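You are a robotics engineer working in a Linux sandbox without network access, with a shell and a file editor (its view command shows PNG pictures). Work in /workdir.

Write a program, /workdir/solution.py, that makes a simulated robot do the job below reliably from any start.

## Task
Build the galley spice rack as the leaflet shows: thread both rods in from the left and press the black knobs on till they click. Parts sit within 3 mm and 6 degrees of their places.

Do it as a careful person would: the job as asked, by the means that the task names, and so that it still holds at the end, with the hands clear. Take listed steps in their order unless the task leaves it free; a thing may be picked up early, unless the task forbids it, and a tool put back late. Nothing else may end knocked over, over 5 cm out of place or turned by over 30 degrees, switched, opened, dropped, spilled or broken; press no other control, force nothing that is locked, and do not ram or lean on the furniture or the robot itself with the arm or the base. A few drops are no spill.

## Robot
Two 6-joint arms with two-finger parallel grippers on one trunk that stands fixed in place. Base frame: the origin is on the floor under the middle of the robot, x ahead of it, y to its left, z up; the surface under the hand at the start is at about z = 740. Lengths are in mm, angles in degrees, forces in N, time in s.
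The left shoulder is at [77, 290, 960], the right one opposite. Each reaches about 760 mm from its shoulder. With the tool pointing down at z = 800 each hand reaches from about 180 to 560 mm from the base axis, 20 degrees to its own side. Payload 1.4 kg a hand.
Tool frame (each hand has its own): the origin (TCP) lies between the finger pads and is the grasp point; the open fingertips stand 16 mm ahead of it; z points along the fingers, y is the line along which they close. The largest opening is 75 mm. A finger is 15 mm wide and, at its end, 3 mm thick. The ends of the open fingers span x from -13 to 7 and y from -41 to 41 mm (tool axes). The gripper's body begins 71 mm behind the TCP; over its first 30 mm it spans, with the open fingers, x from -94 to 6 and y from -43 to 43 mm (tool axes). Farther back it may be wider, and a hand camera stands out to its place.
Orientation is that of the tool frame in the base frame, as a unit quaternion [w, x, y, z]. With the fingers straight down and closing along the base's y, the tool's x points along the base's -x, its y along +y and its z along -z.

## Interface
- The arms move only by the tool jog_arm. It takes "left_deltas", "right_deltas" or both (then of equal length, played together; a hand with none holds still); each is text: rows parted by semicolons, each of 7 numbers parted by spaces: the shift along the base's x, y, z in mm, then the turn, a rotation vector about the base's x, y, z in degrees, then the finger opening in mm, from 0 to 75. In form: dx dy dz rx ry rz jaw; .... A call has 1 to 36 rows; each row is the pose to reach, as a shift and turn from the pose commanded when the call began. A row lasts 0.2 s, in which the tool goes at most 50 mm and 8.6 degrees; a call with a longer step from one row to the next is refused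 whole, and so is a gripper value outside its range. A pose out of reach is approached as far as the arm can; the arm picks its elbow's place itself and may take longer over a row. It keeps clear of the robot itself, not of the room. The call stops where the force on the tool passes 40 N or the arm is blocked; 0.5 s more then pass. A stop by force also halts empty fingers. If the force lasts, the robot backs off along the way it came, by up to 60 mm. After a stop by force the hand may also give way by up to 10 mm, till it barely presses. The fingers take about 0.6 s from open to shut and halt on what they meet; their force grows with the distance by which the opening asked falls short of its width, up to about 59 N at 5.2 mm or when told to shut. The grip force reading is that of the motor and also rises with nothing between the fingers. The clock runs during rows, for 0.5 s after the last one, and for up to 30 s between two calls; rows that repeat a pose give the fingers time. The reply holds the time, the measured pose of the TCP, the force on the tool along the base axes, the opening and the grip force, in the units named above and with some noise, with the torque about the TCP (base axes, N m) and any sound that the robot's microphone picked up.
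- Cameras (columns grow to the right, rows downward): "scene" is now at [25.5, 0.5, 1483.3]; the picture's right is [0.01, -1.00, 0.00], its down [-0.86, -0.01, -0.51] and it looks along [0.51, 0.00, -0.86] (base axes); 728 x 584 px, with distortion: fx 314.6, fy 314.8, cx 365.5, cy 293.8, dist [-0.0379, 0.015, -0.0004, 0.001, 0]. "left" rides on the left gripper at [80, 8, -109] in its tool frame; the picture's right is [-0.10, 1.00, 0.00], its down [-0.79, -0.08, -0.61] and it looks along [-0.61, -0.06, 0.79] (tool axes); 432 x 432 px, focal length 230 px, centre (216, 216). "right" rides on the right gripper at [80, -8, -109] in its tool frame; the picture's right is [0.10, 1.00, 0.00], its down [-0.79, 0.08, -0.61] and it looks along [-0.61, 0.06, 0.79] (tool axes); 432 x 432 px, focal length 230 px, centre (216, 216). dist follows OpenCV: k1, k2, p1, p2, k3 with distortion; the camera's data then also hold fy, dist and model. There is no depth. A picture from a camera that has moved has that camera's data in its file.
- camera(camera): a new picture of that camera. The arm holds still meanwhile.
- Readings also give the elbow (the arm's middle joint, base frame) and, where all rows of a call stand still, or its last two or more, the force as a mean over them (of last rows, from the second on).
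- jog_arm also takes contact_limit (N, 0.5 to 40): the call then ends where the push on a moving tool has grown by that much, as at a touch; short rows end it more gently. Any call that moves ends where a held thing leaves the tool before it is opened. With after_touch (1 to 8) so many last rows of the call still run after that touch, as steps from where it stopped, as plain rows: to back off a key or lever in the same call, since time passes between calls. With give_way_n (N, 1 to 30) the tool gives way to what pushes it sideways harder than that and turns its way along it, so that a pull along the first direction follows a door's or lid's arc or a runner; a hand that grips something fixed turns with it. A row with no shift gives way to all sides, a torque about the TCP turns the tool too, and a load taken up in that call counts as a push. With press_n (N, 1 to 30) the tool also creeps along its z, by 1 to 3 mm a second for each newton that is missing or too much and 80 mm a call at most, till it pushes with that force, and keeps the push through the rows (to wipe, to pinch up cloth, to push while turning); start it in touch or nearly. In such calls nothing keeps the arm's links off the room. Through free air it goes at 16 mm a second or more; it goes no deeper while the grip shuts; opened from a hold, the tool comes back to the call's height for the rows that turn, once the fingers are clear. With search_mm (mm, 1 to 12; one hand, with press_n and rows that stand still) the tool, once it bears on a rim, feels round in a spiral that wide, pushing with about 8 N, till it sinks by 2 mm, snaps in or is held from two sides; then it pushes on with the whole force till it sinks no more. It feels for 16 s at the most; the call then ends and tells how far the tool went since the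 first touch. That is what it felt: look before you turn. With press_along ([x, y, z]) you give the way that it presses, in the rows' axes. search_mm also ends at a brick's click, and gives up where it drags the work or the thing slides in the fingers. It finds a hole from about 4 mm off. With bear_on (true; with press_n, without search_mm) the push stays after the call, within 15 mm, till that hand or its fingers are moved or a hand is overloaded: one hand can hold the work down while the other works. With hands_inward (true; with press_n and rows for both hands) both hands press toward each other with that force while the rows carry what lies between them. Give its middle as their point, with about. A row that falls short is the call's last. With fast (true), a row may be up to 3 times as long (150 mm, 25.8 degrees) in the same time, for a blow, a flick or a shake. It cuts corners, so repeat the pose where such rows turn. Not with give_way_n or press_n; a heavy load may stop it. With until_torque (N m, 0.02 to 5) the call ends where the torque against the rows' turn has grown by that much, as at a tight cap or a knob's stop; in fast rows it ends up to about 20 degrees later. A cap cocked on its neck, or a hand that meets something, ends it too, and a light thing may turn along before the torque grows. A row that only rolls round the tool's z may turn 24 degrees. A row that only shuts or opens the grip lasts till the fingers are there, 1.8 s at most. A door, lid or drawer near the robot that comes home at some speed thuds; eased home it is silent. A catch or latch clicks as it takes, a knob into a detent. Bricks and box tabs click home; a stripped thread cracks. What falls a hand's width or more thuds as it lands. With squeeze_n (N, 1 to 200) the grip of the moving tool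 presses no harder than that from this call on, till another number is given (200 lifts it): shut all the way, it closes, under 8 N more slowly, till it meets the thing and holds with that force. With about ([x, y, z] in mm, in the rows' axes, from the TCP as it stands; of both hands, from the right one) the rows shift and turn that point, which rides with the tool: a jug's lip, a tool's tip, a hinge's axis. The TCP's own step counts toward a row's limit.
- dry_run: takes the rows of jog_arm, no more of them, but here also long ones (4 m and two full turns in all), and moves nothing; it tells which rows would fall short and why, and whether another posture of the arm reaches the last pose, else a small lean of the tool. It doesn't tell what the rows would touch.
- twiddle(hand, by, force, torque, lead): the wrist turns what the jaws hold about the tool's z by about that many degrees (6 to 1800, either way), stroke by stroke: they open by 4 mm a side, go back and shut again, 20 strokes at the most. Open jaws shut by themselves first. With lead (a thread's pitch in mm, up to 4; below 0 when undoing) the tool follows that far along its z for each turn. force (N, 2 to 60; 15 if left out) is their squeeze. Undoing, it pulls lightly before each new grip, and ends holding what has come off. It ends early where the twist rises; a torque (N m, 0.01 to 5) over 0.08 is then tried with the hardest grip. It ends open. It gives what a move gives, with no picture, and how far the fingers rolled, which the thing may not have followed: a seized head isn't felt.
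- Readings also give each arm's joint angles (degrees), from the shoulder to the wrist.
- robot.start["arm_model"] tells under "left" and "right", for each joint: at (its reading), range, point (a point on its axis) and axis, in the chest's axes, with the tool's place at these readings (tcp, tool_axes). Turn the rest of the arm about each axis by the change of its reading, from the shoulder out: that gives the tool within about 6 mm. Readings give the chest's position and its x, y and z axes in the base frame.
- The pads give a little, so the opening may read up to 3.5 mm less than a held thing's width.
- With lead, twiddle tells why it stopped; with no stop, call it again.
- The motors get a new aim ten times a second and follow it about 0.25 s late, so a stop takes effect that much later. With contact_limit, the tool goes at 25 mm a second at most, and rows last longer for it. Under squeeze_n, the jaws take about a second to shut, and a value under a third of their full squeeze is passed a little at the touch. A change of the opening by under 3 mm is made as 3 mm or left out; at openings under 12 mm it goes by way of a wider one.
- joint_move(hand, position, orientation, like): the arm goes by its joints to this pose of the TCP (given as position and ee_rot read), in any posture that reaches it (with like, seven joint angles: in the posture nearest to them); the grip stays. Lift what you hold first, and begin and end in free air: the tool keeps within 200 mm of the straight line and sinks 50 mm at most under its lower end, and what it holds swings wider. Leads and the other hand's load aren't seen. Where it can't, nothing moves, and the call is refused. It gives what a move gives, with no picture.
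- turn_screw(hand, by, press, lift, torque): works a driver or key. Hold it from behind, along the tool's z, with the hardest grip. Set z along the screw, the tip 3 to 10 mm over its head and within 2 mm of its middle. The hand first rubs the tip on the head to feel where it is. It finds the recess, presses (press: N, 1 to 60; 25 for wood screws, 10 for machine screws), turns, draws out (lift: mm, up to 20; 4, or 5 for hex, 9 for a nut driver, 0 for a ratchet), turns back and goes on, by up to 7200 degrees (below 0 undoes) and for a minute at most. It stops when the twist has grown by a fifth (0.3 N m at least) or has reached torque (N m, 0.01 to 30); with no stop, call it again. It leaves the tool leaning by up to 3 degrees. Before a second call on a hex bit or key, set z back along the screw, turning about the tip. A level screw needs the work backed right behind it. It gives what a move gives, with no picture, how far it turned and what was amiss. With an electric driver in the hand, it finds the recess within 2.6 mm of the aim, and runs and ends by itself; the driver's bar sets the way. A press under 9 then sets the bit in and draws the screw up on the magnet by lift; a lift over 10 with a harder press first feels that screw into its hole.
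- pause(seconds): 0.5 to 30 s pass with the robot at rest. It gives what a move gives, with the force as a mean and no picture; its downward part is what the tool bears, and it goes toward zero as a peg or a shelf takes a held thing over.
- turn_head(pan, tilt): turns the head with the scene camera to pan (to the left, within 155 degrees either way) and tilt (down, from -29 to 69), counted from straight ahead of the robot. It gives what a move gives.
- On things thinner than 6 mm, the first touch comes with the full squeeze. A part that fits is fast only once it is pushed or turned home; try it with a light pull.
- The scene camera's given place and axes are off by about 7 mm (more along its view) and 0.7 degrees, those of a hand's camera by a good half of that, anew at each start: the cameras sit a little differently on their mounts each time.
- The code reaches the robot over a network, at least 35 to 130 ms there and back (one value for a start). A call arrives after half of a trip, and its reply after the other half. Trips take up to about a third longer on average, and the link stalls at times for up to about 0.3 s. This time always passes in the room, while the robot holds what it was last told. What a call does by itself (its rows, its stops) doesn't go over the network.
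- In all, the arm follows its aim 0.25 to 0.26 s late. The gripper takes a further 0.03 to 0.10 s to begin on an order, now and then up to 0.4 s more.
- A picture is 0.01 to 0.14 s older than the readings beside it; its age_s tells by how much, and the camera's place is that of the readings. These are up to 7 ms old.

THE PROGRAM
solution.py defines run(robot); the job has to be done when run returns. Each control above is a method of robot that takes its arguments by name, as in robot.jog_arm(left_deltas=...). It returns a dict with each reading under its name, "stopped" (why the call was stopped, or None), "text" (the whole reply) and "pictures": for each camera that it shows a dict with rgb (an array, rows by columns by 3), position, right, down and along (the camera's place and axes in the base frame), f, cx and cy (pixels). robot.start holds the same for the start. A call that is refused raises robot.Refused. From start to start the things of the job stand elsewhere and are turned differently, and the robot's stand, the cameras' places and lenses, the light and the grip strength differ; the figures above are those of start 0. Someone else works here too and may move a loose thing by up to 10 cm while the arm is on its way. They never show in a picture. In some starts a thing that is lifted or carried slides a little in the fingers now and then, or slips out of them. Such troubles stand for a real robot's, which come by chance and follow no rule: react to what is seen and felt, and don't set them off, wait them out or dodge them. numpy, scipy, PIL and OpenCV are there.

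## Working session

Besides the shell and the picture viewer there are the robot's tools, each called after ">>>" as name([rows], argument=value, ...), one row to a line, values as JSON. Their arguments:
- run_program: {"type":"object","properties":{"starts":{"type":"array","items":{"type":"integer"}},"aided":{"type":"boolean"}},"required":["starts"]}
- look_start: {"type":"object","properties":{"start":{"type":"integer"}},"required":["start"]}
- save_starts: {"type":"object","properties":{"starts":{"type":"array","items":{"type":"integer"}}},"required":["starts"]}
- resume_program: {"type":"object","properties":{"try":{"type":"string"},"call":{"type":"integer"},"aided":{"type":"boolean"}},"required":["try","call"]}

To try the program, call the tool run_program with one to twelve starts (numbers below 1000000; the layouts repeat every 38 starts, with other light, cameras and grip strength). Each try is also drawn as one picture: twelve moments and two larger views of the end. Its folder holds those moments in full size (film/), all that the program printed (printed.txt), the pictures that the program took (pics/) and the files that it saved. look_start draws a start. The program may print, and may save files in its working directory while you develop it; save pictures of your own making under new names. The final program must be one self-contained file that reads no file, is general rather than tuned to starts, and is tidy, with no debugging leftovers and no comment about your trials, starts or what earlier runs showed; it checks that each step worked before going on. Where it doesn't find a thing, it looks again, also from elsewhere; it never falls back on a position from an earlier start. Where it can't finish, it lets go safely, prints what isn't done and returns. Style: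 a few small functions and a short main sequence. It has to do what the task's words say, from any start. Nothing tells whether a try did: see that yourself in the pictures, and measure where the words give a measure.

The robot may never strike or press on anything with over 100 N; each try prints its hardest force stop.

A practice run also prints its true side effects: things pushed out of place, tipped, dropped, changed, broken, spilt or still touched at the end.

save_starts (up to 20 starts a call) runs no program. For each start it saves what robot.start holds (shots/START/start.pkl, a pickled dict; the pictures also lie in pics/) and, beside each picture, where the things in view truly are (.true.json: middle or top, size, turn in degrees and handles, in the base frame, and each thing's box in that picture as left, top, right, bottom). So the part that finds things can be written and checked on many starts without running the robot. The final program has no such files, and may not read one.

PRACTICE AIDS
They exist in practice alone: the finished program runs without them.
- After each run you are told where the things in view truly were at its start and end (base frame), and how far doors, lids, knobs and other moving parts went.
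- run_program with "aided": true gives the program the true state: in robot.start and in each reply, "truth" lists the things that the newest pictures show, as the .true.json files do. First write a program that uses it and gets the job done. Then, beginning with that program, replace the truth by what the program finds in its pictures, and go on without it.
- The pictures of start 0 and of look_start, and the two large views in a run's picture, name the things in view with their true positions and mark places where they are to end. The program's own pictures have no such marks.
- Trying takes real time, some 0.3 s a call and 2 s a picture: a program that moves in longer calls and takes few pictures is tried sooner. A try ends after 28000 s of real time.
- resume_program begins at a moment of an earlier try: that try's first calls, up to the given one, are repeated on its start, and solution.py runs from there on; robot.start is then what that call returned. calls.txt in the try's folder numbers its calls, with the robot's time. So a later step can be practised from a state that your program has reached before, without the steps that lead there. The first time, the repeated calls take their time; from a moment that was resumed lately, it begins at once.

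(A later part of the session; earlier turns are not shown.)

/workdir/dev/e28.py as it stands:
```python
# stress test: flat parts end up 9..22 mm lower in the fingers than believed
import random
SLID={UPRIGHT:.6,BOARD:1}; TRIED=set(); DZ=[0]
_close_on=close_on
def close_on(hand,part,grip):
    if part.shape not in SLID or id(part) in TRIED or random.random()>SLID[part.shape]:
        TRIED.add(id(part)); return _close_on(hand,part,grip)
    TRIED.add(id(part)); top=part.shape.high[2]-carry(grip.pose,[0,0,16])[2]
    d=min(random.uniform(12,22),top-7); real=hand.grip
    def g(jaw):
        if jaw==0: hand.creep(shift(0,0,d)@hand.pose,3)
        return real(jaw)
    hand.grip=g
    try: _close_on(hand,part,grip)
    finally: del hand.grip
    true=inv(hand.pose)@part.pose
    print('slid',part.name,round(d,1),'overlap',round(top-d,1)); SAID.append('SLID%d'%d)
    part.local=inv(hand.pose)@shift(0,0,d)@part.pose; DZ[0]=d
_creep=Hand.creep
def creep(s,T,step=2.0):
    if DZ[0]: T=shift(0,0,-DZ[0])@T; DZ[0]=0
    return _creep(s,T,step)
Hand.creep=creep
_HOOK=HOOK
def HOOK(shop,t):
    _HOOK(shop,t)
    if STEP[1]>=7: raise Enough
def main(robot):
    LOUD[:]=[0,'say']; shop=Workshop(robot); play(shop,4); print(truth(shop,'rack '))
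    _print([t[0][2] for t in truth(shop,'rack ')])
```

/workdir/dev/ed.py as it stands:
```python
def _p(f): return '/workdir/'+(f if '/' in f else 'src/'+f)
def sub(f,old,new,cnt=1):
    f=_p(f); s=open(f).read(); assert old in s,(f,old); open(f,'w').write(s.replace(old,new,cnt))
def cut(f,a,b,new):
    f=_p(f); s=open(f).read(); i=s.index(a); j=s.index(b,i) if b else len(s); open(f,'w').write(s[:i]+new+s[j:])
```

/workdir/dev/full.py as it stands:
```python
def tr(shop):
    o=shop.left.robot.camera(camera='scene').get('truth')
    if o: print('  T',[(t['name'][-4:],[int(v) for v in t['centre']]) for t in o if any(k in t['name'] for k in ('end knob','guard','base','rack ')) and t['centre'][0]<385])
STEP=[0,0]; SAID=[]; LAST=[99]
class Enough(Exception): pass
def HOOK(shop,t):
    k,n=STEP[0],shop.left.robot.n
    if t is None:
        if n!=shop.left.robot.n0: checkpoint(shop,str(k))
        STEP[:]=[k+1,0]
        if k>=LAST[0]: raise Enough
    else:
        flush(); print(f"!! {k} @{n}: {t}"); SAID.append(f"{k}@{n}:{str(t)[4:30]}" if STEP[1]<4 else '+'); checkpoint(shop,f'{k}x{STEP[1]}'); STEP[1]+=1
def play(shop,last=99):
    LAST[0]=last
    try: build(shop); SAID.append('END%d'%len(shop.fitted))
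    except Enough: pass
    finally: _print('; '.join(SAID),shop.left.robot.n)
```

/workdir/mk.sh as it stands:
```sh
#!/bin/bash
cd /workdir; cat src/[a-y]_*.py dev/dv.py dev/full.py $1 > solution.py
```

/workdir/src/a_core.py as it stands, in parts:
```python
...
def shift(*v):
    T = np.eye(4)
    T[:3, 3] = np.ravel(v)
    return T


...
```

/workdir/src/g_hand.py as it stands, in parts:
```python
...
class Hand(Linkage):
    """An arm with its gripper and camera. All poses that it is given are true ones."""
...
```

>>> run_program(starts=[1,2,6,7,8,9,10,11], aided=true)

```text
start 1: the program ran to its end; ended at 260 s after 118 calls; force stops 0; side effects: none; picture: runs/088_start1/film.png
truly, at the start (base frame, mm): spice rack base middle [413.0, -89.0, 749.0], turned 73.0 degrees; rack upright middle [420.0, 261.0, 797.0], turned -97.0 degrees; rack upright middle [413.0, 209.0, 797.0], turned -97.0 degrees; rack upright middle [407.0, 158.0, 797.0], turned -97.0 degrees; rack back board middle [551.0, 167.0, 788.0], turned -111.0 degrees; guard rail rod middle [549.0, -252.0, 761.0], turned -97.0 degrees; guard rail rod middle [597.0, -258.0, 761.0], turned -97.0 degrees; rail end knob middle [406.0, -278.0, 750.0], turned 90.0 degrees; rail end knob middle [465.0, -295.0, 750.0], turned 70.0 degrees; upright holder middle [407.0, 210.0, 751.0], turned -97.0 degrees; back board holder middle [551.0, 167.0, 752.0], turned -111.0 degrees; rail rest middle [574.0, -252.0, 751.0], turned -97.0 degrees; power outlet middle [515.0, 330.0, 760.0], turned -90.0 degrees; battery gauge middle [430.0, 390.0, 759.0], turned -90.0 degrees; charging outlet middle [515.0, 400.0, 760.0], turned -90.0 degrees; dimmer knob middle [590.0, 330.0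, 750.0], turned -90.0 degrees
truly, at the end (base frame, mm): spice rack base middle [332.0, -19.0, 749.0], turned -91.0 degrees; rack upright middle [420.0, 261.0, 797.0], turned -97.0 degrees; rack upright middle [413.0, 209.0, 797.0], turned -97.0 degrees; rack upright middle [407.0, 158.0, 797.0], turned -97.0 degrees; rack back board middle [551.0, 167.0, 788.0], turned -111.0 degrees; guard rail rod middle [549.0, -252.0, 761.0], turned -97.0 degrees; guard rail rod middle [597.0, -258.0, 761.0], turned -97.0 degrees; rail end knob middle [406.0, -278.0, 750.0], turned 90.0 degrees; rail end knob middle [465.0, -295.0, 750.0], turned 70.0 degrees; upright holder middle [407.0, 210.0, 751.0], turned -97.0 degrees; power outlet middle [515.0, 330.0, 760.0], turned -90.0 degrees; battery gauge middle [430.0, 390.0, 759.0], turned -90.0 degrees; charging outlet middle [515.0, 400.0, 760.0], turned -90.0 degrees; back board holder middle [551.0, 167.0, 752.0], turned -111.0 degrees; dimmer knob middle [590.0, 330.0, 750.0], turned -90.0 degrees; dimmer unit middle [590.0, 400.0, 762.0], turned -90.0 degrees
1@81:base is not where it was 118
^^^^^^^^^^
  File "solution.py", line 2440, in close_on
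    try: _close_on(hand,part,grip)
         ~~~~~~~~~^^^^^^^^^^^^^^^^
  File "solution.py", line 1759, in close_on
    seen = hand.look()
  File "solution.py", line 2354, in look
    flush(); os.makedirs('ov',exist_ok=True); Pk(open(f'ov/{s.robot.n+1:03d}.pkl','wb')).dump(s); o=_look(s,*a,**k); pickle.dump(s.robot.log[-1][2]['pictures'][s.name],open(f'ov/{s.robot.n:03d}.shot','wb'))
                                              ~~~~~~~~~~~~~~~~~~~~~~~~~~~~~~~~~~~~~~~~~~~~~~~^^^
AttributeError: Can't get local object 'close_on.<locals>.g'

start 2: the program ran to its end; ended at 358 s after 159 calls; force stops 0; side effects: none; picture: runs/088_start2/film.png
truly, at the start (base frame, mm): spice rack base middle [447.0, -133.0, 749.0], turned 174.0 degrees; rack upright middle [479.0, 189.0, 797.0], turned -81.0 degrees; rack upright middle [487.0, 138.0, 797.0], turned -81.0 degrees; rack upright middle [496.0, 87.0, 797.0], turned -81.0 degrees; rack back board middle [691.0, 105.0, 788.0], turned -80.0 degrees; guard rail rod middle [645.0, -228.0, 761.0], turned -105.0 degrees; guard rail rod middle [691.0, -240.0, 761.0], turned -105.0 degrees; rail end knob middle [430.0, -229.0, 750.0], turned 53.0 degrees; rail end knob middle [443.0, -320.0, 750.0], turned 81.0 degrees; battery gauge middle [530.0, 340.0, 759.0], turned -90.0 degrees; switch panel middle [570.0, 535.0, 765.0], turned -90.0 degrees; charging outlet middle [615.0, 350.0, 760.0], turned -90.0 degrees; upright holder middle [480.0, 137.0, 751.0], turned -81.0 degrees; power outlet middle [615.0, 280.0, 760.0], turned -90.0 degrees; rail rest middle [668.0, -231.0, 751.0], turned -105.0 degrees
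truly, at the end (base frame, mm): spice rack base middle [313.0, -5.0, 749.0], turned -91.0 degrees; rack upright middle [312.0, -105.0, 792.0], turned -90.0 degrees; rack upright middle [487.0, 138.0, 797.0], turned -80.0 degrees; rack upright middle [495.0, 87.0, 797.0], turned -80.0 degrees; rack back board middle [691.0, 105.0, 788.0], turned -80.0 degrees; guard rail rod middle [645.0, -228.0, 761.0], turned -105.0 degrees; guard rail rod middle [691.0, -240.0, 761.0], turned -105.0 degrees; rail end knob middle [430.0, -229.0, 750.0], turned 53.0 degrees; rail end knob middle [443.0, -320.0, 750.0], turned 81.0 degrees; upright holder middle [480.0, 137.0, 751.0], turned -80.0 degrees; power outlet middle [615.0, 280.0, 760.0], turned -90.0 degrees; battery gauge middle [530.0, 340.0, 759.0], turned -90.0 degrees; back board holder middle [691.0, 105.0, 752.0], turned -80.0 degrees; charging outlet middle [615.0, 350.0, 760.0], turned -90.0 degrees; dimmer knob middle [690.0, 280.0, 750.0], turned -90.0 degrees; dimmer unit middle [690.0, 350.0, 762.0], turned -90.0 degrees
 159
^^^^^^^^^^
  File "solution.py", line 2440, in close_on
    try: _close_on(hand,part,grip)
         ~~~~~~~~~^^^^^^^^^^^^^^^^
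  File "solution.py", line 1759, in close_on
    seen = hand.look()
  File "solution.py", line 2354, in look
    flush(); os.makedirs('ov',exist_ok=True); Pk(open(f'ov/{s.robot.n+1:03d}.pkl','wb')).dump(s); o=_look(s,*a,**k); pickle.dump(s.robot.log[-1][2]['pictures'][s.name],open(f'ov/{s.robot.n:03d}.shot','wb'))
                                              ~~~~~~~~~~~~~~~~~~~~~~~~~~~~~~~~~~~~~~~~~~~~~~~^^^
AttributeError: Can't get local object 'close_on.<locals>.g'

start 6: the program ran to its end; ended at 275 s after 128 calls; force stops 0; side effects: none; picture: runs/088_start6/film.png
truly, at the start (base frame, mm): spice rack base middle [350.0, -144.0, 749.0], turned 10.0 degrees; rack upright middle [430.0, 160.0, 797.0], turned -114.0 degrees; rack upright middle [408.0, 113.0, 797.0], turned -114.0 degrees; rack upright middle [387.0, 65.0, 797.0], turned -114.0 degrees; rack back board middle [573.0, 62.0, 788.0], turned -124.0 degrees; guard rail rod middle [558.0, -270.0, 761.0], turned -117.0 degrees; guard rail rod middle [600.0, -292.0, 761.0], turned -116.0 degrees; rail end knob middle [347.0, -269.0, 750.0], turned 58.0 degrees; rail end knob middle [425.0, -326.0, 750.0], turned 88.0 degrees; battery gauge middle [430.0, 340.0, 759.0], turned -90.0 degrees; switch panel middle [470.0, 535.0, 765.0], turned -90.0 degrees; charging outlet middle [515.0, 350.0, 760.0], turned -90.0 degrees; power outlet middle [515.0, 280.0, 760.0], turned -90.0 degrees; dimmer unit middle [590.0, 350.0, 762.0], turned -90.0 degrees; upright holder middle [402.0, 116.0, 751.0], turned -114.0 degrees; dimmer knob middle [590.0, 280.0, 750.0], turned -90.0 degrees
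truly, at the end (base frame, mm): spice rack base middle [314.0, -102.0, 749.0], turned -84.0 degrees; rack upright middle [429.0, 169.0, 797.0], turned -112.0 degrees; rack upright middle [410.0, 120.0, 797.0], turned -112.0 degrees; rack upright middle [326.0, -202.0, 792.0], turned -84.0 degrees; rack back board middle [573.0, 62.0, 788.0], turned -124.0 degrees; guard rail rod middle [558.0, -270.0, 761.0], turned -117.0 degrees; guard rail rod middle [600.0, -292.0, 761.0], turned -116.0 degrees; rail end knob middle [347.0, -269.0, 750.0], turned 58.0 degrees; rail end knob middle [425.0, -326.0, 750.0], turned 88.0 degrees; upright holder middle [403.0, 123.0, 751.0], turned -112.0 degrees; power outlet middle [515.0, 280.0, 760.0], turned -90.0 degrees; battery gauge middle [430.0, 340.0, 759.0], turned -90.0 degrees; back board holder middle [573.0, 62.0, 752.0], turned -124.0 degrees; charging outlet middle [515.0, 350.0, 760.0], turned -90.0 degrees; dimmer unit middle [590.0, 350.0, 762.0], turned -90.0 degrees; switch panel middle [470.0, 535.0, 765.0], turned -90.0 degrees
 128
^^^^^^^^^^
  File "solution.py", line 2440, in close_on
    try: _close_on(hand,part,grip)
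         ~~~~~~~~~^^^^^^^^^^^^^^^^
  File "solution.py", line 1759, in close_on
    seen = hand.look()
  File "solution.py", line 2354, in look
    flush(); os.makedirs('ov',exist_ok=True); Pk(open(f'ov/{s.robot.n+1:03d}.pkl','wb')).dump(s); o=_look(s,*a,**k); pickle.dump(s.robot.log[-1][2]['pictures'][s.name],open(f'ov/{s.robot.n:03d}.shot','wb'))
                                              ~~~~~~~~~~~~~~~~~~~~~~~~~~~~~~~~~~~~~~~~~~~~~~~^^^
AttributeError: Can't get local object 'close_on.<locals>.g'

start 7: the program ran to its end; ended at 334 s after 160 calls; force stops 0; side effects: none; picture: runs/088_start7/film.png
truly, at the start (base frame, mm): spice rack base middle [395.0, -54.0, 749.0], turned 159.0 degrees; rack upright middle [442.0, 229.0, 797.0], turned -123.0 degrees; rack upright middle [414.0, 185.0, 797.0], turned -123.0 degrees; rack upright middle [386.0, 142.0, 797.0], turned -123.0 degrees; rack back board middle [604.0, 94.0, 788.0], turned -81.0 degrees; guard rail rod middle [559.0, -181.0, 761.0], turned -93.0 degrees; guard rail rod middle [607.0, -183.0, 761.0], turned -93.0 degrees; rail end knob middle [413.0, -249.0, 750.0], turned 112.0 degrees; rail end knob middle [402.0, -313.0, 750.0], turned 120.0 degrees; battery gauge middle [430.0, 390.0, 759.0], turned -90.0 degrees; charging outlet middle [515.0, 400.0, 760.0], turned -90.0 degrees; switch panel middle [470.0, 585.0, 765.0], turned -90.0 degrees; power outlet middle [515.0, 330.0, 760.0], turned -90.0 degrees; upright holder middle [408.0, 189.0, 751.0], turned -123.0 degrees; rail rest middle [583.0, -180.0, 751.0], turned -93.0 degrees; dimmer unit middle [590.0, 400.0, 762.0], turned -90.0 degrees
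truly, at the end (base frame, mm): spice rack base middle [356.0, -31.0, 749.0], turned -93.0 degrees; rack upright middle [442.0, 229.0, 797.0], turned -123.0 degrees; rack upright middle [351.0, -131.0, 792.0], turned -93.0 degrees; rack upright middle [386.0, 142.0, 797.0], turned -123.0 degrees; rack back board middle [604.0, 94.0, 788.0], turned -81.0 degrees; guard rail rod middle [559.0, -181.0, 761.0], turned -93.0 degrees; guard rail rod middle [607.0, -183.0, 761.0], turned -93.0 degrees; rail end knob middle [413.0, -249.0, 750.0], turned 112.0 degrees; rail end knob middle [402.0, -313.0, 750.0], turned 120.0 degrees; upright holder middle [408.0, 189.0, 751.0], turned -123.0 degrees; power outlet middle [515.0, 330.0, 760.0], turned -90.0 degrees; battery gauge middle [430.0, 390.0, 759.0], turned -90.0 degrees; charging outlet middle [515.0, 400.0, 760.0], turned -90.0 degrees; back board holder middle [604.0, 94.0, 752.0], turned -81.0 degrees; dimmer unit middle [590.0, 400.0, 762.0], turned -90.0 degrees; switch panel middle [470.0, 585.0, 765.0], turned -90.0 degrees
 160
^^^^^^^^^^
  File "solution.py", line 2440, in close_on
    try: _close_on(hand,part,grip)
         ~~~~~~~~~^^^^^^^^^^^^^^^^
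  File "solution.py", line 1759, in close_on
    seen = hand.look()
  File "solution.py", line 2354, in look
    flush(); os.makedirs('ov',exist_ok=True); Pk(open(f'ov/{s.robot.n+1:03d}.pkl','wb')).dump(s); o=_look(s,*a,**k); pickle.dump(s.robot.log[-1][2]['pictures'][s.name],open(f'ov/{s.robot.n:03d}.shot','wb'))
                                              ~~~~~~~~~~~~~~~~~~~~~~~~~~~~~~~~~~~~~~~~~~~~~~~^^^
AttributeError: Can't get local object 'close_on.<locals>.g'

start 8: the program ran to its end; ended at 345 s after 156 calls; force stops 0; side effects: none; picture: runs/088_start8/film.png
truly, at the start (base frame, mm): spice rack base middle [411.0, -65.0, 749.0], turned -133.0 degrees; rack upright middle [396.0, 219.0, 797.0], turned -83.0 degrees; rack upright middle [402.0, 167.0, 797.0], turned -83.0 degrees; rack upright middle [408.0, 115.0, 797.0], turned -83.0 degrees; rack back board middle [613.0, 116.0, 788.0], turned -70.0 degrees; guard rail rod middle [595.0, -190.0, 761.0], turned -93.0 degrees; guard rail rod middle [643.0, -192.0, 761.0], turned -93.0 degrees; rail end knob middle [390.0, -239.0, 750.0], turned 115.0 degrees; rail end knob middle [493.0, -255.0, 750.0], turned 112.0 degrees; battery gauge middle [430.0, 390.0, 759.0], turned -90.0 degrees; switch panel middle [470.0, 585.0, 765.0], turned -90.0 degrees; charging outlet middle [515.0, 400.0, 760.0], turned -90.0 degrees; power outlet middle [515.0, 330.0, 760.0], turned -90.0 degrees; upright holder middle [395.0, 166.0, 751.0], turned -83.0 degrees; dimmer unit middle [590.0, 400.0, 762.0], turned -90.0 degrees; dimmer knob middle [590.0, 330.0, 750.0], turned -90.0 degrees
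truly, at the end (base frame, mm): spice rack base middle [296.0, -6.0, 749.0], turned -91.0 degrees; rack upright middle [396.0, 219.0, 797.0], turned -83.0 degrees; rack upright middle [402.0, 167.0, 797.0], turned -83.0 degrees; rack upright middle [295.0, -106.0, 792.0], turned -90.0 degrees; rack back board middle [613.0, 116.0, 788.0], turned -70.0 degrees; guard rail rod middle [595.0, -190.0, 761.0], turned -93.0 degrees; guard rail rod middle [643.0, -192.0, 761.0], turned -93.0 degrees; rail end knob middle [390.0, -239.0, 750.0], turned 115.0 degrees; rail end knob middle [493.0, -255.0, 750.0], turned 112.0 degrees; upright holder middle [395.0, 166.0, 751.0], turned -83.0 degrees; power outlet middle [515.0, 330.0, 760.0], turned -90.0 degrees; battery gauge middle [430.0, 390.0, 759.0], turned -90.0 degrees; back board holder middle [613.0, 116.0, 752.0], turned -70.0 degrees; charging outlet middle [515.0, 400.0, 760.0], turned -90.0 degrees; dimmer knob middle [590.0, 330.0, 750.0], turned -90.0 degrees; dimmer unit middle [590.0, 400.0, 762.0], turned -90.0 degrees
 156
^^^^^^^^^^
  File "solution.py", line 2440, in close_on
    try: _close_on(hand,part,grip)
         ~~~~~~~~~^^^^^^^^^^^^^^^^
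  File "solution.py", line 1759, in close_on
    seen = hand.look()
  File "solution.py", line 2354, in look
    flush(); os.makedirs('ov',exist_ok=True); Pk(open(f'ov/{s.robot.n+1:03d}.pkl','wb')).dump(s); o=_look(s,*a,**k); pickle.dump(s.robot.log[-1][2]['pictures'][s.name],open(f'ov/{s.robot.n:03d}.shot','wb'))
                                              ~~~~~~~~~~~~~~~~~~~~~~~~~~~~~~~~~~~~~~~~~~~~~~~^^^
AttributeError: Can't get local object 'close_on.<locals>.g'

start 9: the program ran to its end; ended at 232 s after 109 calls; force stops 0; side effects: none; picture: runs/088_start9/film.png
truly, at the start (base frame, mm): spice rack base middle [387.0, -104.0, 749.0], turned -37.0 degrees; rack upright middle [390.0, 155.0, 797.0], turned -75.0 degrees; rack upright middle [403.0, 105.0, 797.0], turned -75.0 degrees; rack upright middle [416.0, 54.0, 797.0], turned -75.0 degrees; rack back board middle [544.0, 153.0, 788.0], turned -72.0 degrees; guard rail rod middle [544.0, -170.0, 761.0], turned -88.0 degrees; guard rail rod middle [592.0, -168.0, 761.0], turned -88.0 degrees; rail end knob middle [364.0, -243.0, 750.0], turned 110.0 degrees; rail end knob middle [524.0, -315.0, 750.0], turned 103.0 degrees; battery gauge middle [430.0, 390.0, 759.0], turned -90.0 degrees; rail rest middle [568.0, -166.0, 751.0], turned -88.0 degrees; charging outlet middle [515.0, 400.0, 760.0], turned -90.0 degrees; switch panel middle [470.0, 585.0, 765.0], turned -90.0 degrees; power outlet middle [515.0, 330.0, 760.0], turned -90.0 degrees; upright holder middle [396.0, 103.0, 751.0], turned -75.0 degrees; dimmer unit middle [590.0, 400.0, 762.0], turned -90.0 degrees
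truly, at the end (base frame, mm): spice rack base middle [322.0, -82.0, 749.0], turned -83.0 degrees; rack upright middle [390.0, 155.0, 797.0], turned -75.0 degrees; rack upright middle [403.0, 105.0, 797.0], turned -75.0 degrees; rack upright middle [416.0, 54.0, 797.0], turned -75.0 degrees; rack back board middle [544.0, 153.0, 788.0], turned -72.0 degrees; guard rail rod middle [544.0, -170.0, 761.0], turned -88.0 degrees; guard rail rod middle [592.0, -168.0, 761.0], turned -88.0 degrees; upright holder middle [396.0, 103.0, 751.0], turned -75.0 degrees; back board holder middle [544.0, 153.0, 752.0], turned -72.0 degrees; battery gauge middle [430.0, 390.0, 759.0], turned -90.0 degrees; rail rest middle [568.0, -166.0, 751.0], turned -88.0 degrees; power outlet middle [515.0, 330.0, 760.0], turned -90.0 degrees; charging outlet middle [515.0, 400.0, 760.0], turned -90.0 degrees; switch panel middle [470.0, 585.0, 765.0], turned -90.0 degrees; dimmer knob middle [590.0, 330.0, 750.0], turned -90.0 degrees; dimmer unit middle [590.0, 400.0, 762.0], turned -90.0 degrees
 109
^^^^^^^^^^
  File "solution.py", line 2440, in close_on
    try: _close_on(hand,part,grip)
         ~~~~~~~~~^^^^^^^^^^^^^^^^
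  File "solution.py", line 1759, in close_on
    seen = hand.look()
  File "solution.py", line 2354, in look
    flush(); os.makedirs('ov',exist_ok=True); Pk(open(f'ov/{s.robot.n+1:03d}.pkl','wb')).dump(s); o=_look(s,*a,**k); pickle.dump(s.robot.log[-1][2]['pictures'][s.name],open(f'ov/{s.robot.n:03d}.shot','wb'))
                                              ~~~~~~~~~~~~~~~~~~~~~~~~~~~~~~~~~~~~~~~~~~~~~~~^^^
AttributeError: Can't get local object 'close_on.<locals>.g'

start 10: the program ran to its end; ended at 359 s after 166 calls; force stops 0; side effects: none; picture: runs/088_start10/film.png
truly, at the start (base frame, mm): spice rack base middle [386.0, -51.0, 749.0], turned 29.0 degrees; rack upright middle [387.0, 231.0, 797.0], turned -78.0 degrees; rack upright middle [398.0, 180.0, 797.0], turned -78.0 degrees; rack upright middle [409.0, 129.0, 797.0], turned -78.0 degrees; rack back board middle [579.0, 129.0, 788.0], turned -98.0 degrees; guard rail rod middle [595.0, -201.0, 761.0], turned -114.0 degrees; guard rail rod middle [638.0, -220.0, 761.0], turned -114.0 degrees; rail end knob middle [408.0, -189.0, 750.0], turned 63.0 degrees; rail end knob middle [424.0, -233.0, 750.0], turned 85.0 degrees; upright holder middle [391.0, 178.0, 751.0], turned -78.0 degrees; back board holder middle [579.0, 129.0, 752.0], turned -98.0 degrees
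truly, at the end (base frame, mm): spice rack base middle [299.0, 20.0, 749.0], turned -93.0 degrees; rack upright middle [295.0, -80.0, 792.0], turned -93.0 degrees; rack upright middle [398.0, 180.0, 797.0], turned -78.0 degrees; rack upright middle [409.0, 129.0, 797.0], turned -78.0 degrees; rack back board middle [579.0, 129.0, 788.0], turned -98.0 degrees; guard rail rod middle [595.0, -201.0, 761.0], turned -114.0 degrees; guard rail rod middle [638.0, -220.0, 761.0], turned -114.0 degrees; rail end knob middle [408.0, -189.0, 750.0], turned 63.0 degrees; rail end knob middle [424.0, -233.0, 750.0], turned 85.0 degrees; upright holder middle [391.0, 178.0, 751.0], turned -78.0 degrees; back board holder middle [579.0, 129.0, 752.0], turned -98.0 degrees; power outlet middle [565.0, 380.0, 760.0], turned -90.0 degrees; battery gauge middle [480.0, 440.0, 759.0], turned -90.0 degrees; charging outlet middle [565.0, 450.0, 760.0], turned -90.0 degrees; dimmer knob middle [640.0, 380.0, 750.0], turned -90.0 degrees; dimmer unit middle [640.0, 450.0, 762.0], turned -90.0 degrees
 166
^^^^^^^^^^
  File "solution.py", line 2440, in close_on
    try: _close_on(hand,part,grip)
         ~~~~~~~~~^^^^^^^^^^^^^^^^
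  File "solution.py", line 1759, in close_on
    seen = hand.look()
  File "solution.py", line 2354, in look
    flush(); os.makedirs('ov',exist_ok=True); Pk(open(f'ov/{s.robot.n+1:03d}.pkl','wb')).dump(s); o=_look(s,*a,**k); pickle.dump(s.robot.log[-1][2]['pictures'][s.name],open(f'ov/{s.robot.n:03d}.shot','wb'))
                                              ~~~~~~~~~~~~~~~~~~~~~~~~~~~~~~~~~~~~~~~~~~~~~~~^^^
AttributeError: Can't get local object 'close_on.<locals>.g'

start 11: the program ran to its end; ended at 307 s after 138 calls; force stops 0; side effects: none; picture: runs/088_start11/film.png
truly, at the start (base frame, mm): spice rack base middle [449.0, 58.0, 749.0], turned 163.0 degrees; rack upright middle [403.0, 338.0, 797.0], turned -64.0 degrees; rack upright middle [426.0, 292.0, 797.0], turned -64.0 degrees; rack upright middle [449.0, 245.0, 797.0], turned -64.0 degrees; rack back board middle [601.0, 279.0, 788.0], turned -59.0 degrees; guard rail rod middle [623.0, -123.0, 761.0], turned -88.0 degrees; guard rail rod middle [671.0, -121.0, 761.0], turned -88.0 degrees; rail end knob middle [533.0, -169.0, 750.0], turned 108.0 degrees; rail end knob middle [518.0, -109.0, 750.0], turned 125.0 degrees; upright holder middle [420.0, 289.0, 751.0], turned -64.0 degrees; back board holder middle [601.0, 279.0, 752.0], turned -59.0 degrees; battery gauge middle [480.0, 490.0, 759.0], turned -90.0 degrees; power outlet middle [565.0, 430.0, 760.0], turned -90.0 degrees; charging outlet middle [565.0, 500.0, 760.0], turned -90.0 degrees; dimmer knob middle [640.0, 430.0, 750.0], turned -90.0 degrees
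truly, at the end (base frame, mm): spice rack base middle [324.0, -6.0, 749.0], turned -91.0 degrees; rack upright middle [403.0, 338.0, 797.0], turned -64.0 degrees; rack upright middle [426.0, 292.0, 797.0], turned -64.0 degrees; rack upright middle [449.0, 245.0, 797.0], turned -64.0 degrees; rack back board middle [601.0, 279.0, 788.0], turned -59.0 degrees; guard rail rod middle [623.0, -123.0, 761.0], turned -88.0 degrees; guard rail rod middle [671.0, -121.0, 761.0], turned -88.0 degrees; rail end knob middle [533.0, -169.0, 750.0], turned 108.0 degrees; rail end knob middle [518.0, -109.0, 750.0], turned 125.0 degrees; upright holder middle [420.0, 289.0, 751.0], turned -64.0 degrees; back board holder middle [601.0, 279.0, 752.0], turned -59.0 degrees; power outlet middle [565.0, 430.0, 760.0], turned -90.0 degrees; battery gauge middle [480.0, 490.0, 759.0], turned -90.0 degrees; dimmer knob middle [640.0, 430.0, 750.0], turned -90.0 degrees; charging outlet middle [565.0, 500.0, 760.0], turned -90.0 degrees; dimmer unit middle [640.0, 500.0, 762.0], turned -90.0 degrees
 138
^^^^^^^^^^
  File "solution.py", line 2440, in close_on
    try: _close_on(hand,part,grip)
         ~~~~~~~~~^^^^^^^^^^^^^^^^
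  File "solution.py", line 1759, in close_on
    seen = hand.look()
  File "solution.py", line 2354, in look
    flush(); os.makedirs('ov',exist_ok=True); Pk(open(f'ov/{s.robot.n+1:03d}.pkl','wb')).dump(s); o=_look(s,*a,**k); pickle.dump(s.robot.log[-1][2]['pictures'][s.name],open(f'ov/{s.robot.n:03d}.shot','wb'))
                                              ~~~~~~~~~~~~~~~~~~~~~~~~~~~~~~~~~~~~~~~~~~~~~~~^^^
AttributeError: Can't get local object 'close_on.<locals>.g'
```

```bash
cd /workdir; python3 - <<'E'
exec(open('dev/ed.py').read())
cut('dev/e28.py','    d=min(','    true=','''    d=min(random.uniform(12,22),top-7); UP[0]=d
    try: _close_on(hand,part,grip)
    finally: UP[0]=0
''')
sub('dev/e28.py','_creep=Hand.creep','''UP=[0]; _grip=Hand.grip
def grip_(s,jaw):
    if jaw==0 and UP[0]: _creep(s,shift(0,0,UP[0])@s.pose,3)
    return _grip(s,jaw)
Hand.grip=grip_
_creep=Hand.creep''')
E
./mk.sh dev/e28.py
```

```text
(no output)
```

>>> run_program(starts=[9,10], aided=true)

```text
start 9: the program ran to its end; ended at 678 s after 299 calls; force stops 0; side effects: none; picture: runs/089_start9/film.png
truly, at the start (base frame, mm): spice rack base middle [387.0, -104.0, 749.0], turned -37.0 degrees; rack upright middle [390.0, 155.0, 797.0], turned -75.0 degrees; rack upright middle [403.0, 105.0, 797.0], turned -75.0 degrees; rack upright middle [416.0, 54.0, 797.0], turned -75.0 degrees; rack back board middle [544.0, 153.0, 788.0], turned -72.0 degrees; guard rail rod middle [544.0, -170.0, 761.0], turned -88.0 degrees; guard rail rod middle [592.0, -168.0, 761.0], turned -88.0 degrees; rail end knob middle [364.0, -243.0, 750.0], turned 110.0 degrees; rail end knob middle [524.0, -315.0, 750.0], turned 103.0 degrees; battery gauge middle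 [430.0, 390.0, 759.0], turned -90.0 degrees; rail rest middle [568.0, -166.0, 751.0], turned -88.0 degrees; charging outlet middle [515.0, 400.0, 760.0], turned -90.0 degrees; switch panel middle [470.0, 585.0, 765.0], turned -90.0 degrees; power outlet middle [515.0, 330.0, 760.0], turned -90.0 degrees; upright holder middle [396.0, 103.0, 751.0], turned -75.0 degrees; dimmer unit middle [590.0, 400.0, 762.0], turned -90.0 degrees
truly, at the end (base frame, mm): spice rack base middle [294.0, -84.0, 749.0], turned -89.0 degrees; rack upright middle [292.0, 16.0, 792.0], turned -89.0 degrees; rack upright middle [295.0, -84.0, 792.0], turned -89.0 degrees; rack upright middle [297.0, -184.0, 792.0], turned -89.0 degrees; rack back board middle [322.0, -84.0, 801.0], turned -89.0 degrees; guard rail rod middle [544.0, -170.0, 761.0], turned -88.0 degrees; guard rail rod middle [592.0, -168.0, 761.0], turned -88.0 degrees; rail end knob middle [365.0, -244.0, 750.0], turned 108.0 degrees; rail end knob middle [524.0, -315.0, 750.0], turned 103.0 degrees; upright holder middle [396.0, 103.0, 751.0], turned -75.0 degrees; rail rest middle [568.0, -166.0, 751.0], turned -88.0 degrees; back board holder middle [541.0, 152.0, 752.0], turned -72.0 degrees; leaflet middle [750.0, -138.0, 873.0], turned -90.0 degrees
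SLID18; SLID13; SLID17; 3@195:upright doesn't go into it; SLID17 297
[749.0, 792.0, 792.0, 792.0, 801.0]

start 10: the program ran to its end; ended at 648 s after 310 calls; force stops 0; side effects: none; picture: runs/089_start10/film.png
truly, at the start (base frame, mm): spice rack base middle [386.0, -51.0, 749.0], turned 29.0 degrees; rack upright middle [387.0, 231.0, 797.0], turned -78.0 degrees; rack upright middle [398.0, 180.0, 797.0], turned -78.0 degrees; rack upright middle [409.0, 129.0, 797.0], turned -78.0 degrees; rack back board middle [579.0, 129.0, 788.0], turned -98.0 degrees; guard rail rod middle [595.0, -201.0, 761.0], turned -114.0 degrees; guard rail rod middle [638.0, -220.0, 761.0], turned -114.0 degrees; rail end knob middle [408.0, -189.0, 750.0], turned 63.0 degrees; rail end knob middle [424.0, -233.0, 750.0], turned 85.0 degrees; upright holder middle [391.0, 178.0, 751.0], turned -78.0 degrees; back board holder middle [579.0, 129.0, 752.0], turned -98.0 degrees
truly, at the end (base frame, mm): spice rack base middle [295.0, 15.0, 749.0], turned -92.0 degrees; rack upright middle [292.0, -85.0, 792.0], turned -92.0 degrees; rack upright middle [296.0, 15.0, 792.0], turned -93.0 degrees; rack upright middle [300.0, 115.0, 792.0], turned -92.0 degrees; rack back board middle [324.0, 13.0, 801.0], turned -92.0 degrees; guard rail rod middle [595.0, -201.0, 761.0], turned -114.0 degrees; guard rail rod middle [638.0, -220.0, 761.0], turned -114.0 degrees; rail end knob middle [408.0, -189.0, 750.0], turned 63.0 degrees; rail end knob middle [424.0, -233.0, 750.0], turned 85.0 degrees; upright holder middle [391.0, 178.0, 751.0], turned -78.0 degrees; back board holder middle [590.0, 128.0, 752.0], turned -95.0 degrees; rail rest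 middle [618.0, -208.0, 751.0], turned -114.0 degrees
SLID14; SLID17; SLID14; 4@280:back board misses its slot 308
[749.0, 792.0, 792.0, 792.0, 801.0]
```

>>> run_program(starts=[2,3,6,21,22,28], aided=true)

```text
start 2: the program ran to its end; ended at 667 s after 311 calls; force stops 0; side effects: none; picture: runs/090_start2/film.png
truly, at the start (base frame, mm): spice rack base middle [447.0, -133.0, 749.0], turned 174.0 degrees; rack upright middle [479.0, 189.0, 797.0], turned -81.0 degrees; rack upright middle [487.0, 138.0, 797.0], turned -81.0 degrees; rack upright middle [496.0, 87.0, 797.0], turned -81.0 degrees; rack back board middle [691.0, 105.0, 788.0], turned -80.0 degrees; guard rail rod middle [645.0, -228.0, 761.0], turned -105.0 degrees; guard rail rod middle [691.0, -240.0, 761.0], turned -105.0 degrees; rail end knob middle [430.0, -229.0, 750.0], turned 53.0 degrees; rail end knob middle [443.0, -320.0, 750.0], turned 81.0 degrees; battery gauge middle [530.0, 340.0, 759.0], turned -90.0 degrees; switch panel middle [570.0, 535.0, 765.0], turned -90.0 degrees; charging outlet middle [615.0, 350.0, 760.0], turned -90.0 degrees; upright holder middle [480.0, 137.0, 751.0], turned -81.0 degrees; power outlet middle [615.0, 280.0, 760.0], turned -90.0 degrees; rail rest middle [668.0, -231.0, 751.0], turned -105.0 degrees
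truly, at the end (base frame, mm): spice rack base middle [306.0, -4.0, 749.0], turned -91.0 degrees; rack upright middle [305.0, -104.0, 792.0], turned -91.0 degrees; rack upright middle [309.0, 96.0, 792.0], turned -91.0 degrees; rack upright middle [307.0, -4.0, 792.0], turned -91.0 degrees; rack back board middle [335.0, -4.0, 801.0], turned -91.0 degrees; guard rail rod middle [645.0, -228.0, 761.0], turned -105.0 degrees; guard rail rod middle [691.0, -240.0, 761.0], turned -105.0 degrees; rail end knob middle [430.0, -229.0, 750.0], turned 53.0 degrees; rail end knob middle [443.0, -320.0, 750.0], turned 81.0 degrees; upright holder middle [479.0, 137.0, 751.0], turned -81.0 degrees; rail rest middle [668.0, -231.0, 751.0], turned -105.0 degrees; charging outlet middle [615.0, 350.0, 760.0], turned -90.0 degrees; back board holder middle [721.0, 115.0, 752.0], turned -65.0 degrees
SLID17; 1@143:upright doesn't go into it; SLID19; SLID13; 4@284:back board catches on the  309
[749.0, 792.0, 792.0, 792.0, 801.0]

start 3: the program ran to its end; ended at 668 s after 298 calls; force stops 0; side effects: none; picture: runs/090_start3/film.png
truly, at the start (base frame, mm): spice rack base middle [538.0, -142.0, 749.0], turned 68.0 degrees; rack upright middle [423.0, 166.0, 797.0], turned -70.0 degrees; rack upright middle [441.0, 117.0, 797.0], turned -70.0 degrees; rack upright middle [458.0, 68.0, 797.0], turned -70.0 degrees; rack back board middle [667.0, 127.0, 788.0], turned -118.0 degrees; guard rail rod middle [675.0, -271.0, 761.0], turned -94.0 degrees; guard rail rod middle [723.0, -275.0, 761.0], turned -94.0 degrees; rail end knob middle [433.0, -302.0, 750.0], turned 122.0 degrees; rail end knob middle [564.0, -328.0, 750.0], turned 106.0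 degrees; battery gauge middle [530.0, 340.0, 759.0], turned -90.0 degrees; switch panel middle [570.0, 535.0, 765.0], turned -90.0 degrees; charging outlet middle [615.0, 350.0, 760.0], turned -90.0 degrees; rail rest middle [699.0, -270.0, 751.0], turned -94.0 degrees; upright holder middle [434.0, 115.0, 751.0], turned -70.0 degrees; power outlet middle [615.0, 280.0, 760.0], turned -90.0 degrees
truly, at the end (base frame, mm): spice rack base middle [324.0, 15.0, 749.0], turned -79.0 degrees; rack upright middle [325.0, 15.0, 792.0], turned -80.0 degrees; rack upright middle [307.0, 113.0, 792.0], turned -80.0 degrees; rack upright middle [344.0, -83.0, 792.0], turned -80.0 degrees; rack back board middle [353.0, 19.0, 801.0], turned -79.0 degrees; guard rail rod middle [675.0, -271.0, 761.0], turned -94.0 degrees; guard rail rod middle [723.0, -275.0, 761.0], turned -94.0 degrees; rail end knob middle [433.0, -302.0, 750.0], turned 122.0 degrees; upright holder middle [433.0, 117.0, 751.0], turned -71.0 degrees; battery gauge middle [530.0, 340.0, 759.0], turned -90.0 degrees; back board holder middle [661.0, 128.0, 752.0], turned -117.0 degrees; power outlet middle [615.0, 280.0, 760.0], turned -90.0 degrees; rail rest middle [699.0, -270.0, 751.0], turned -94.0 degrees; charging outlet middle [615.0, 350.0, 760.0], turned -90.0 degrees
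SLID15; SLID18; SLID13; SLID9 296
[749.0, 792.0, 792.0, 792.0, 801.0]

start 6: the program ran to its end; ended at 541 s after 256 calls; force stops 0; side effects: none; picture: runs/090_start6/film.png
truly, at the start (base frame, mm): spice rack base middle [350.0, -144.0, 749.0], turned 10.0 degrees; rack upright middle [430.0, 160.0, 797.0], turned -114.0 degrees; rack upright middle [408.0, 113.0, 797.0], turned -114.0 degrees; rack upright middle [387.0, 65.0, 797.0], turned -114.0 degrees; rack back board middle [573.0, 62.0, 788.0], turned -124.0 degrees; guard rail rod middle [558.0, -270.0, 761.0], turned -117.0 degrees; guard rail rod middle [600.0, -292.0, 761.0], turned -116.0 degrees; rail end knob middle [347.0, -269.0, 750.0], turned 58.0 degrees; rail end knob middle [425.0, -326.0, 750.0], turned 88.0 degrees; battery gauge middle [430.0, 340.0, 759.0], turned -90.0 degrees; switch panel middle [470.0, 535.0, 765.0], turned -90.0 degrees; charging outlet middle [515.0, 350.0, 760.0], turned -90.0 degrees; power outlet middle [515.0, 280.0, 760.0], turned -90.0 degrees; dimmer unit middle [590.0, 350.0, 762.0], turned -90.0 degrees; upright holder middle [402.0, 116.0, 751.0], turned -114.0 degrees; dimmer knob middle [590.0, 280.0, 750.0], turned -90.0 degrees
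truly, at the end (base frame, mm): spice rack base middle [307.0, -100.0, 749.0], turned -84.0 degrees; rack upright middle [297.0, -1.0, 792.0], turned -84.0 degrees; rack upright middle [308.0, -100.0, 792.0], turned -84.0 degrees; rack upright middle [319.0, -200.0, 792.0], turned -84.0 degrees; rack back board middle [336.0, -98.0, 801.0], turned -84.0 degrees; guard rail rod middle [558.0, -270.0, 761.0], turned -117.0 degrees; guard rail rod middle [600.0, -292.0, 761.0], turned -116.0 degrees; rail end knob middle [347.0, -269.0, 750.0], turned 58.0 degrees; rail end knob middle [425.0, -326.0, 750.0], turned 88.0 degrees; upright holder middle [404.0, 123.0, 751.0], turned -113.0 degrees; back board holder middle [571.0, 64.0, 752.0], turned -124.0 degrees; rail rest middle [580.0, -279.0, 751.0], turned -117.0 degrees; power outlet middle [515.0, 280.0, 760.0], turned -90.0 degrees; dimmer knob middle [590.0, 280.0, 750.0], turned -90.0 degrees; battery gauge middle [430.0, 340.0, 759.0], turned -90.0 degrees; charging outlet middle [515.0, 350.0, 760.0], turned -90.0 degrees
SLID16; 1@125:upright doesn't go into it; SLID20; 3@204:upright doesn't go into it; SLID12 254
[749.0, 792.0, 792.0, 792.0, 801.0]

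start 21: the program ran to its end; ended at 763 s after 340 calls; force stops 0; side effects: none; picture: runs/090_start21/film.png
truly, at the start (base frame, mm): spice rack base middle [488.0, -77.0, 749.0], turned 71.0 degrees; rack upright middle [513.0, 234.0, 797.0], turned -83.0 degrees; rack upright middle [519.0, 183.0, 797.0], turned -83.0 degrees; rack upright middle [525.0, 131.0, 797.0], turned -83.0 degrees; rack back board middle [624.0, 123.0, 788.0], turned -96.0 degrees; guard rail rod middle [633.0, -158.0, 761.0], turned -101.0 degrees; guard rail rod middle [680.0, -167.0, 761.0], turned -101.0 degrees; rail end knob middle [566.0, -280.0, 750.0], turned 128.0 degrees; rail end knob middle [425.0, -243.0, 750.0], turned 79.0 degrees; battery gauge middle [480.0, 390.0, 759.0], turned -90.0 degrees; switch panel middle [520.0, 585.0, 765.0], turned -90.0 degrees; charging outlet middle [565.0, 400.0, 760.0], turned -90.0 degrees; power outlet middle [565.0, 330.0, 760.0], turned -90.0 degrees; rail rest middle [657.0, -160.0, 751.0], turned -101.0 degrees; upright holder middle [512.0, 182.0, 751.0], turned -83.0 degrees; dimmer unit middle [640.0, 400.0, 762.0], turned -90.0 degrees
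truly, at the end (base frame, mm): spice rack base middle [315.0, 9.0, 749.0], turned -88.0 degrees; rack upright middle [320.0, -91.0, 792.0], turned -88.0 degrees; rack upright middle [316.0, 9.0, 792.0], turned -88.0 degrees; rack upright middle [313.0, 109.0, 792.0], turned -88.0 degrees; rack back board middle [344.0, 10.0, 801.0], turned -88.0 degrees; guard rail rod middle [633.0, -158.0, 761.0], turned -101.0 degrees; guard rail rod middle [680.0, -167.0, 761.0], turned -101.0 degrees; rail end knob middle [566.0, -280.0, 750.0], turned 128.0 degrees; rail end knob middle [425.0, -243.0, 750.0], turned 79.0 degrees; upright holder middle [512.0, 181.0, 751.0], turned -84.0 degrees; back board holder middle [649.0, 123.0, 752.0], turned -86.0 degrees; battery gauge middle [480.0, 390.0, 759.0], turned -90.0 degrees; rail rest middle [657.0, -160.0, 751.0], turned -101.0 degrees
1@178:upright doesn't go into it; SLID17; SLID20; SLID13; 4@315:back board misses its slot 338
[749.0, 792.0, 792.0, 792.0, 801.0]

start 22: the program ran to its end; ended at 1295 s after 530 calls; force stops 0; side effects: none; picture: runs/090_start22/film.png
truly, at the start (base frame, mm): spice rack base middle [437.0, 46.0, 749.0], turned 31.0 degrees; rack upright middle [535.0, 294.0, 797.0], turned -120.0 degrees; rack upright middle [509.0, 249.0, 797.0], turned -120.0 degrees; rack upright middle [483.0, 204.0, 797.0], turned -120.0 degrees; rack back board middle [636.0, 236.0, 788.0], turned -104.0 degrees; guard rail rod middle [658.0, -58.0, 761.0], turned -104.0 degrees; guard rail rod middle [705.0, -69.0, 761.0], turned -104.0 degrees; rail end knob middle [559.0, -110.0, 750.0], turned 129.0 degrees; rail end knob middle [474.0, -240.0, 750.0], turned 103.0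 degrees; battery gauge middle [530.0, 490.0, 759.0], turned -90.0 degrees; upright holder middle [503.0, 253.0, 751.0], turned -120.0 degrees; charging outlet middle [615.0, 500.0, 760.0], turned -90.0 degrees
truly, at the end (base frame, mm): spice rack base middle [319.0, 13.0, 749.0], turned -94.0 degrees; rack upright middle [327.0, 113.0, 792.0], turned -94.0 degrees; rack upright middle [320.0, 14.0, 792.0], turned -94.0 degrees; rack upright middle [313.0, -86.0, 792.0], turned -94.0 degrees; rack back board middle [348.0, 12.0, 801.0], turned 86.0 degrees; guard rail rod middle [658.0, -58.0, 761.0], turned -104.0 degrees; guard rail rod middle [705.0, -69.0, 761.0], turned -104.0 degrees; rail end knob middle [559.0, -110.0, 750.0], turned 129.0 degrees; rail end knob middle [474.0, -240.0, 750.0], turned 103.0 degrees; upright holder middle [503.0, 253.0, 751.0], turned -120.0 degrees; rail rest middle [682.0, -61.0, 751.0], turned -104.0 degrees; back board holder middle [653.0, 229.0, 752.0], turned -109.0 degrees
SLID18; 1@170:upright doesn't go into it; SLID20; 3@265:upright doesn't go into it; SLID15; 4@346:back board catches on the ; 4@385:back board doesn't go home; 4@445:back board misses its slot; 4@486:back board misses its slot 528
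[749.0, 792.0, 792.0, 792.0, 801.0]

start 28: the program ran to its end; ended at 657 s after 298 calls; force stops 0; side effects: none; picture: runs/090_start28/film.png
truly, at the start (base frame, mm): spice rack base middle [361.0, -80.0, 749.0], turned 36.0 degrees; rack upright middle [447.0, 208.0, 797.0], turned -84.0 degrees; rack upright middle [452.0, 156.0, 797.0], turned -84.0 degrees; rack upright middle [458.0, 104.0, 797.0], turned -84.0 degrees; rack back board middle [676.0, 7.0, 788.0], turned -92.0 degrees; guard rail rod middle [582.0, -293.0, 761.0], turned -78.0 degrees; guard rail rod middle [629.0, -283.0, 761.0], turned -78.0 degrees; rail end knob middle [395.0, -284.0, 750.0], turned 82.0 degrees; rail end knob middle [496.0, -388.0, 750.0], turned 91.0 degrees; battery gauge middle [480.0, 340.0, 759.0], turned -90.0 degrees; switch panel middle [520.0, 535.0, 765.0], turned -90.0 degrees; charging outlet middle [565.0, 350.0, 760.0], turned -90.0 degrees; power outlet middle [565.0, 280.0, 760.0], turned -90.0 degrees; upright holder middle [445.0, 155.0, 751.0], turned -84.0 degrees; dimmer unit middle [640.0, 350.0, 762.0], turned -90.0 degrees; dimmer knob middle [640.0, 280.0, 750.0], turned -90.0 degrees
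truly, at the end (base frame, mm): spice rack base middle [316.0, 4.0, 749.0], turned -91.0 degrees; rack upright middle [316.0, -96.0, 792.0], turned -90.0 degrees; rack upright middle [317.0, 4.0, 792.0], turned -90.0 degrees; rack upright middle [318.0, 104.0, 792.0], turned -90.0 degrees; rack back board middle [345.0, 4.0, 801.0], turned -91.0 degrees; guard rail rod middle [582.0, -293.0, 761.0], turned -78.0 degrees; guard rail rod middle [629.0, -283.0, 761.0], turned -78.0 degrees; rail end knob middle [395.0, -284.0, 750.0], turned 82.0 degrees; rail end knob middle [496.0, -388.0, 750.0], turned 91.0 degrees; upright holder middle [445.0, 155.0, 751.0], turned -84.0 degrees; battery gauge middle [480.0, 340.0, 759.0], turned -90.0 degrees; back board holder middle [706.0, 4.0, 752.0], turned -109.0 degrees; dimmer knob middle [640.0, 280.0, 750.0], turned -90.0 degrees; rail rest middle [605.0, -285.0, 751.0], turned -78.0 degrees
SLID20; SLID12 296
[749.0, 792.0, 792.0, 792.0, 801.0]
```

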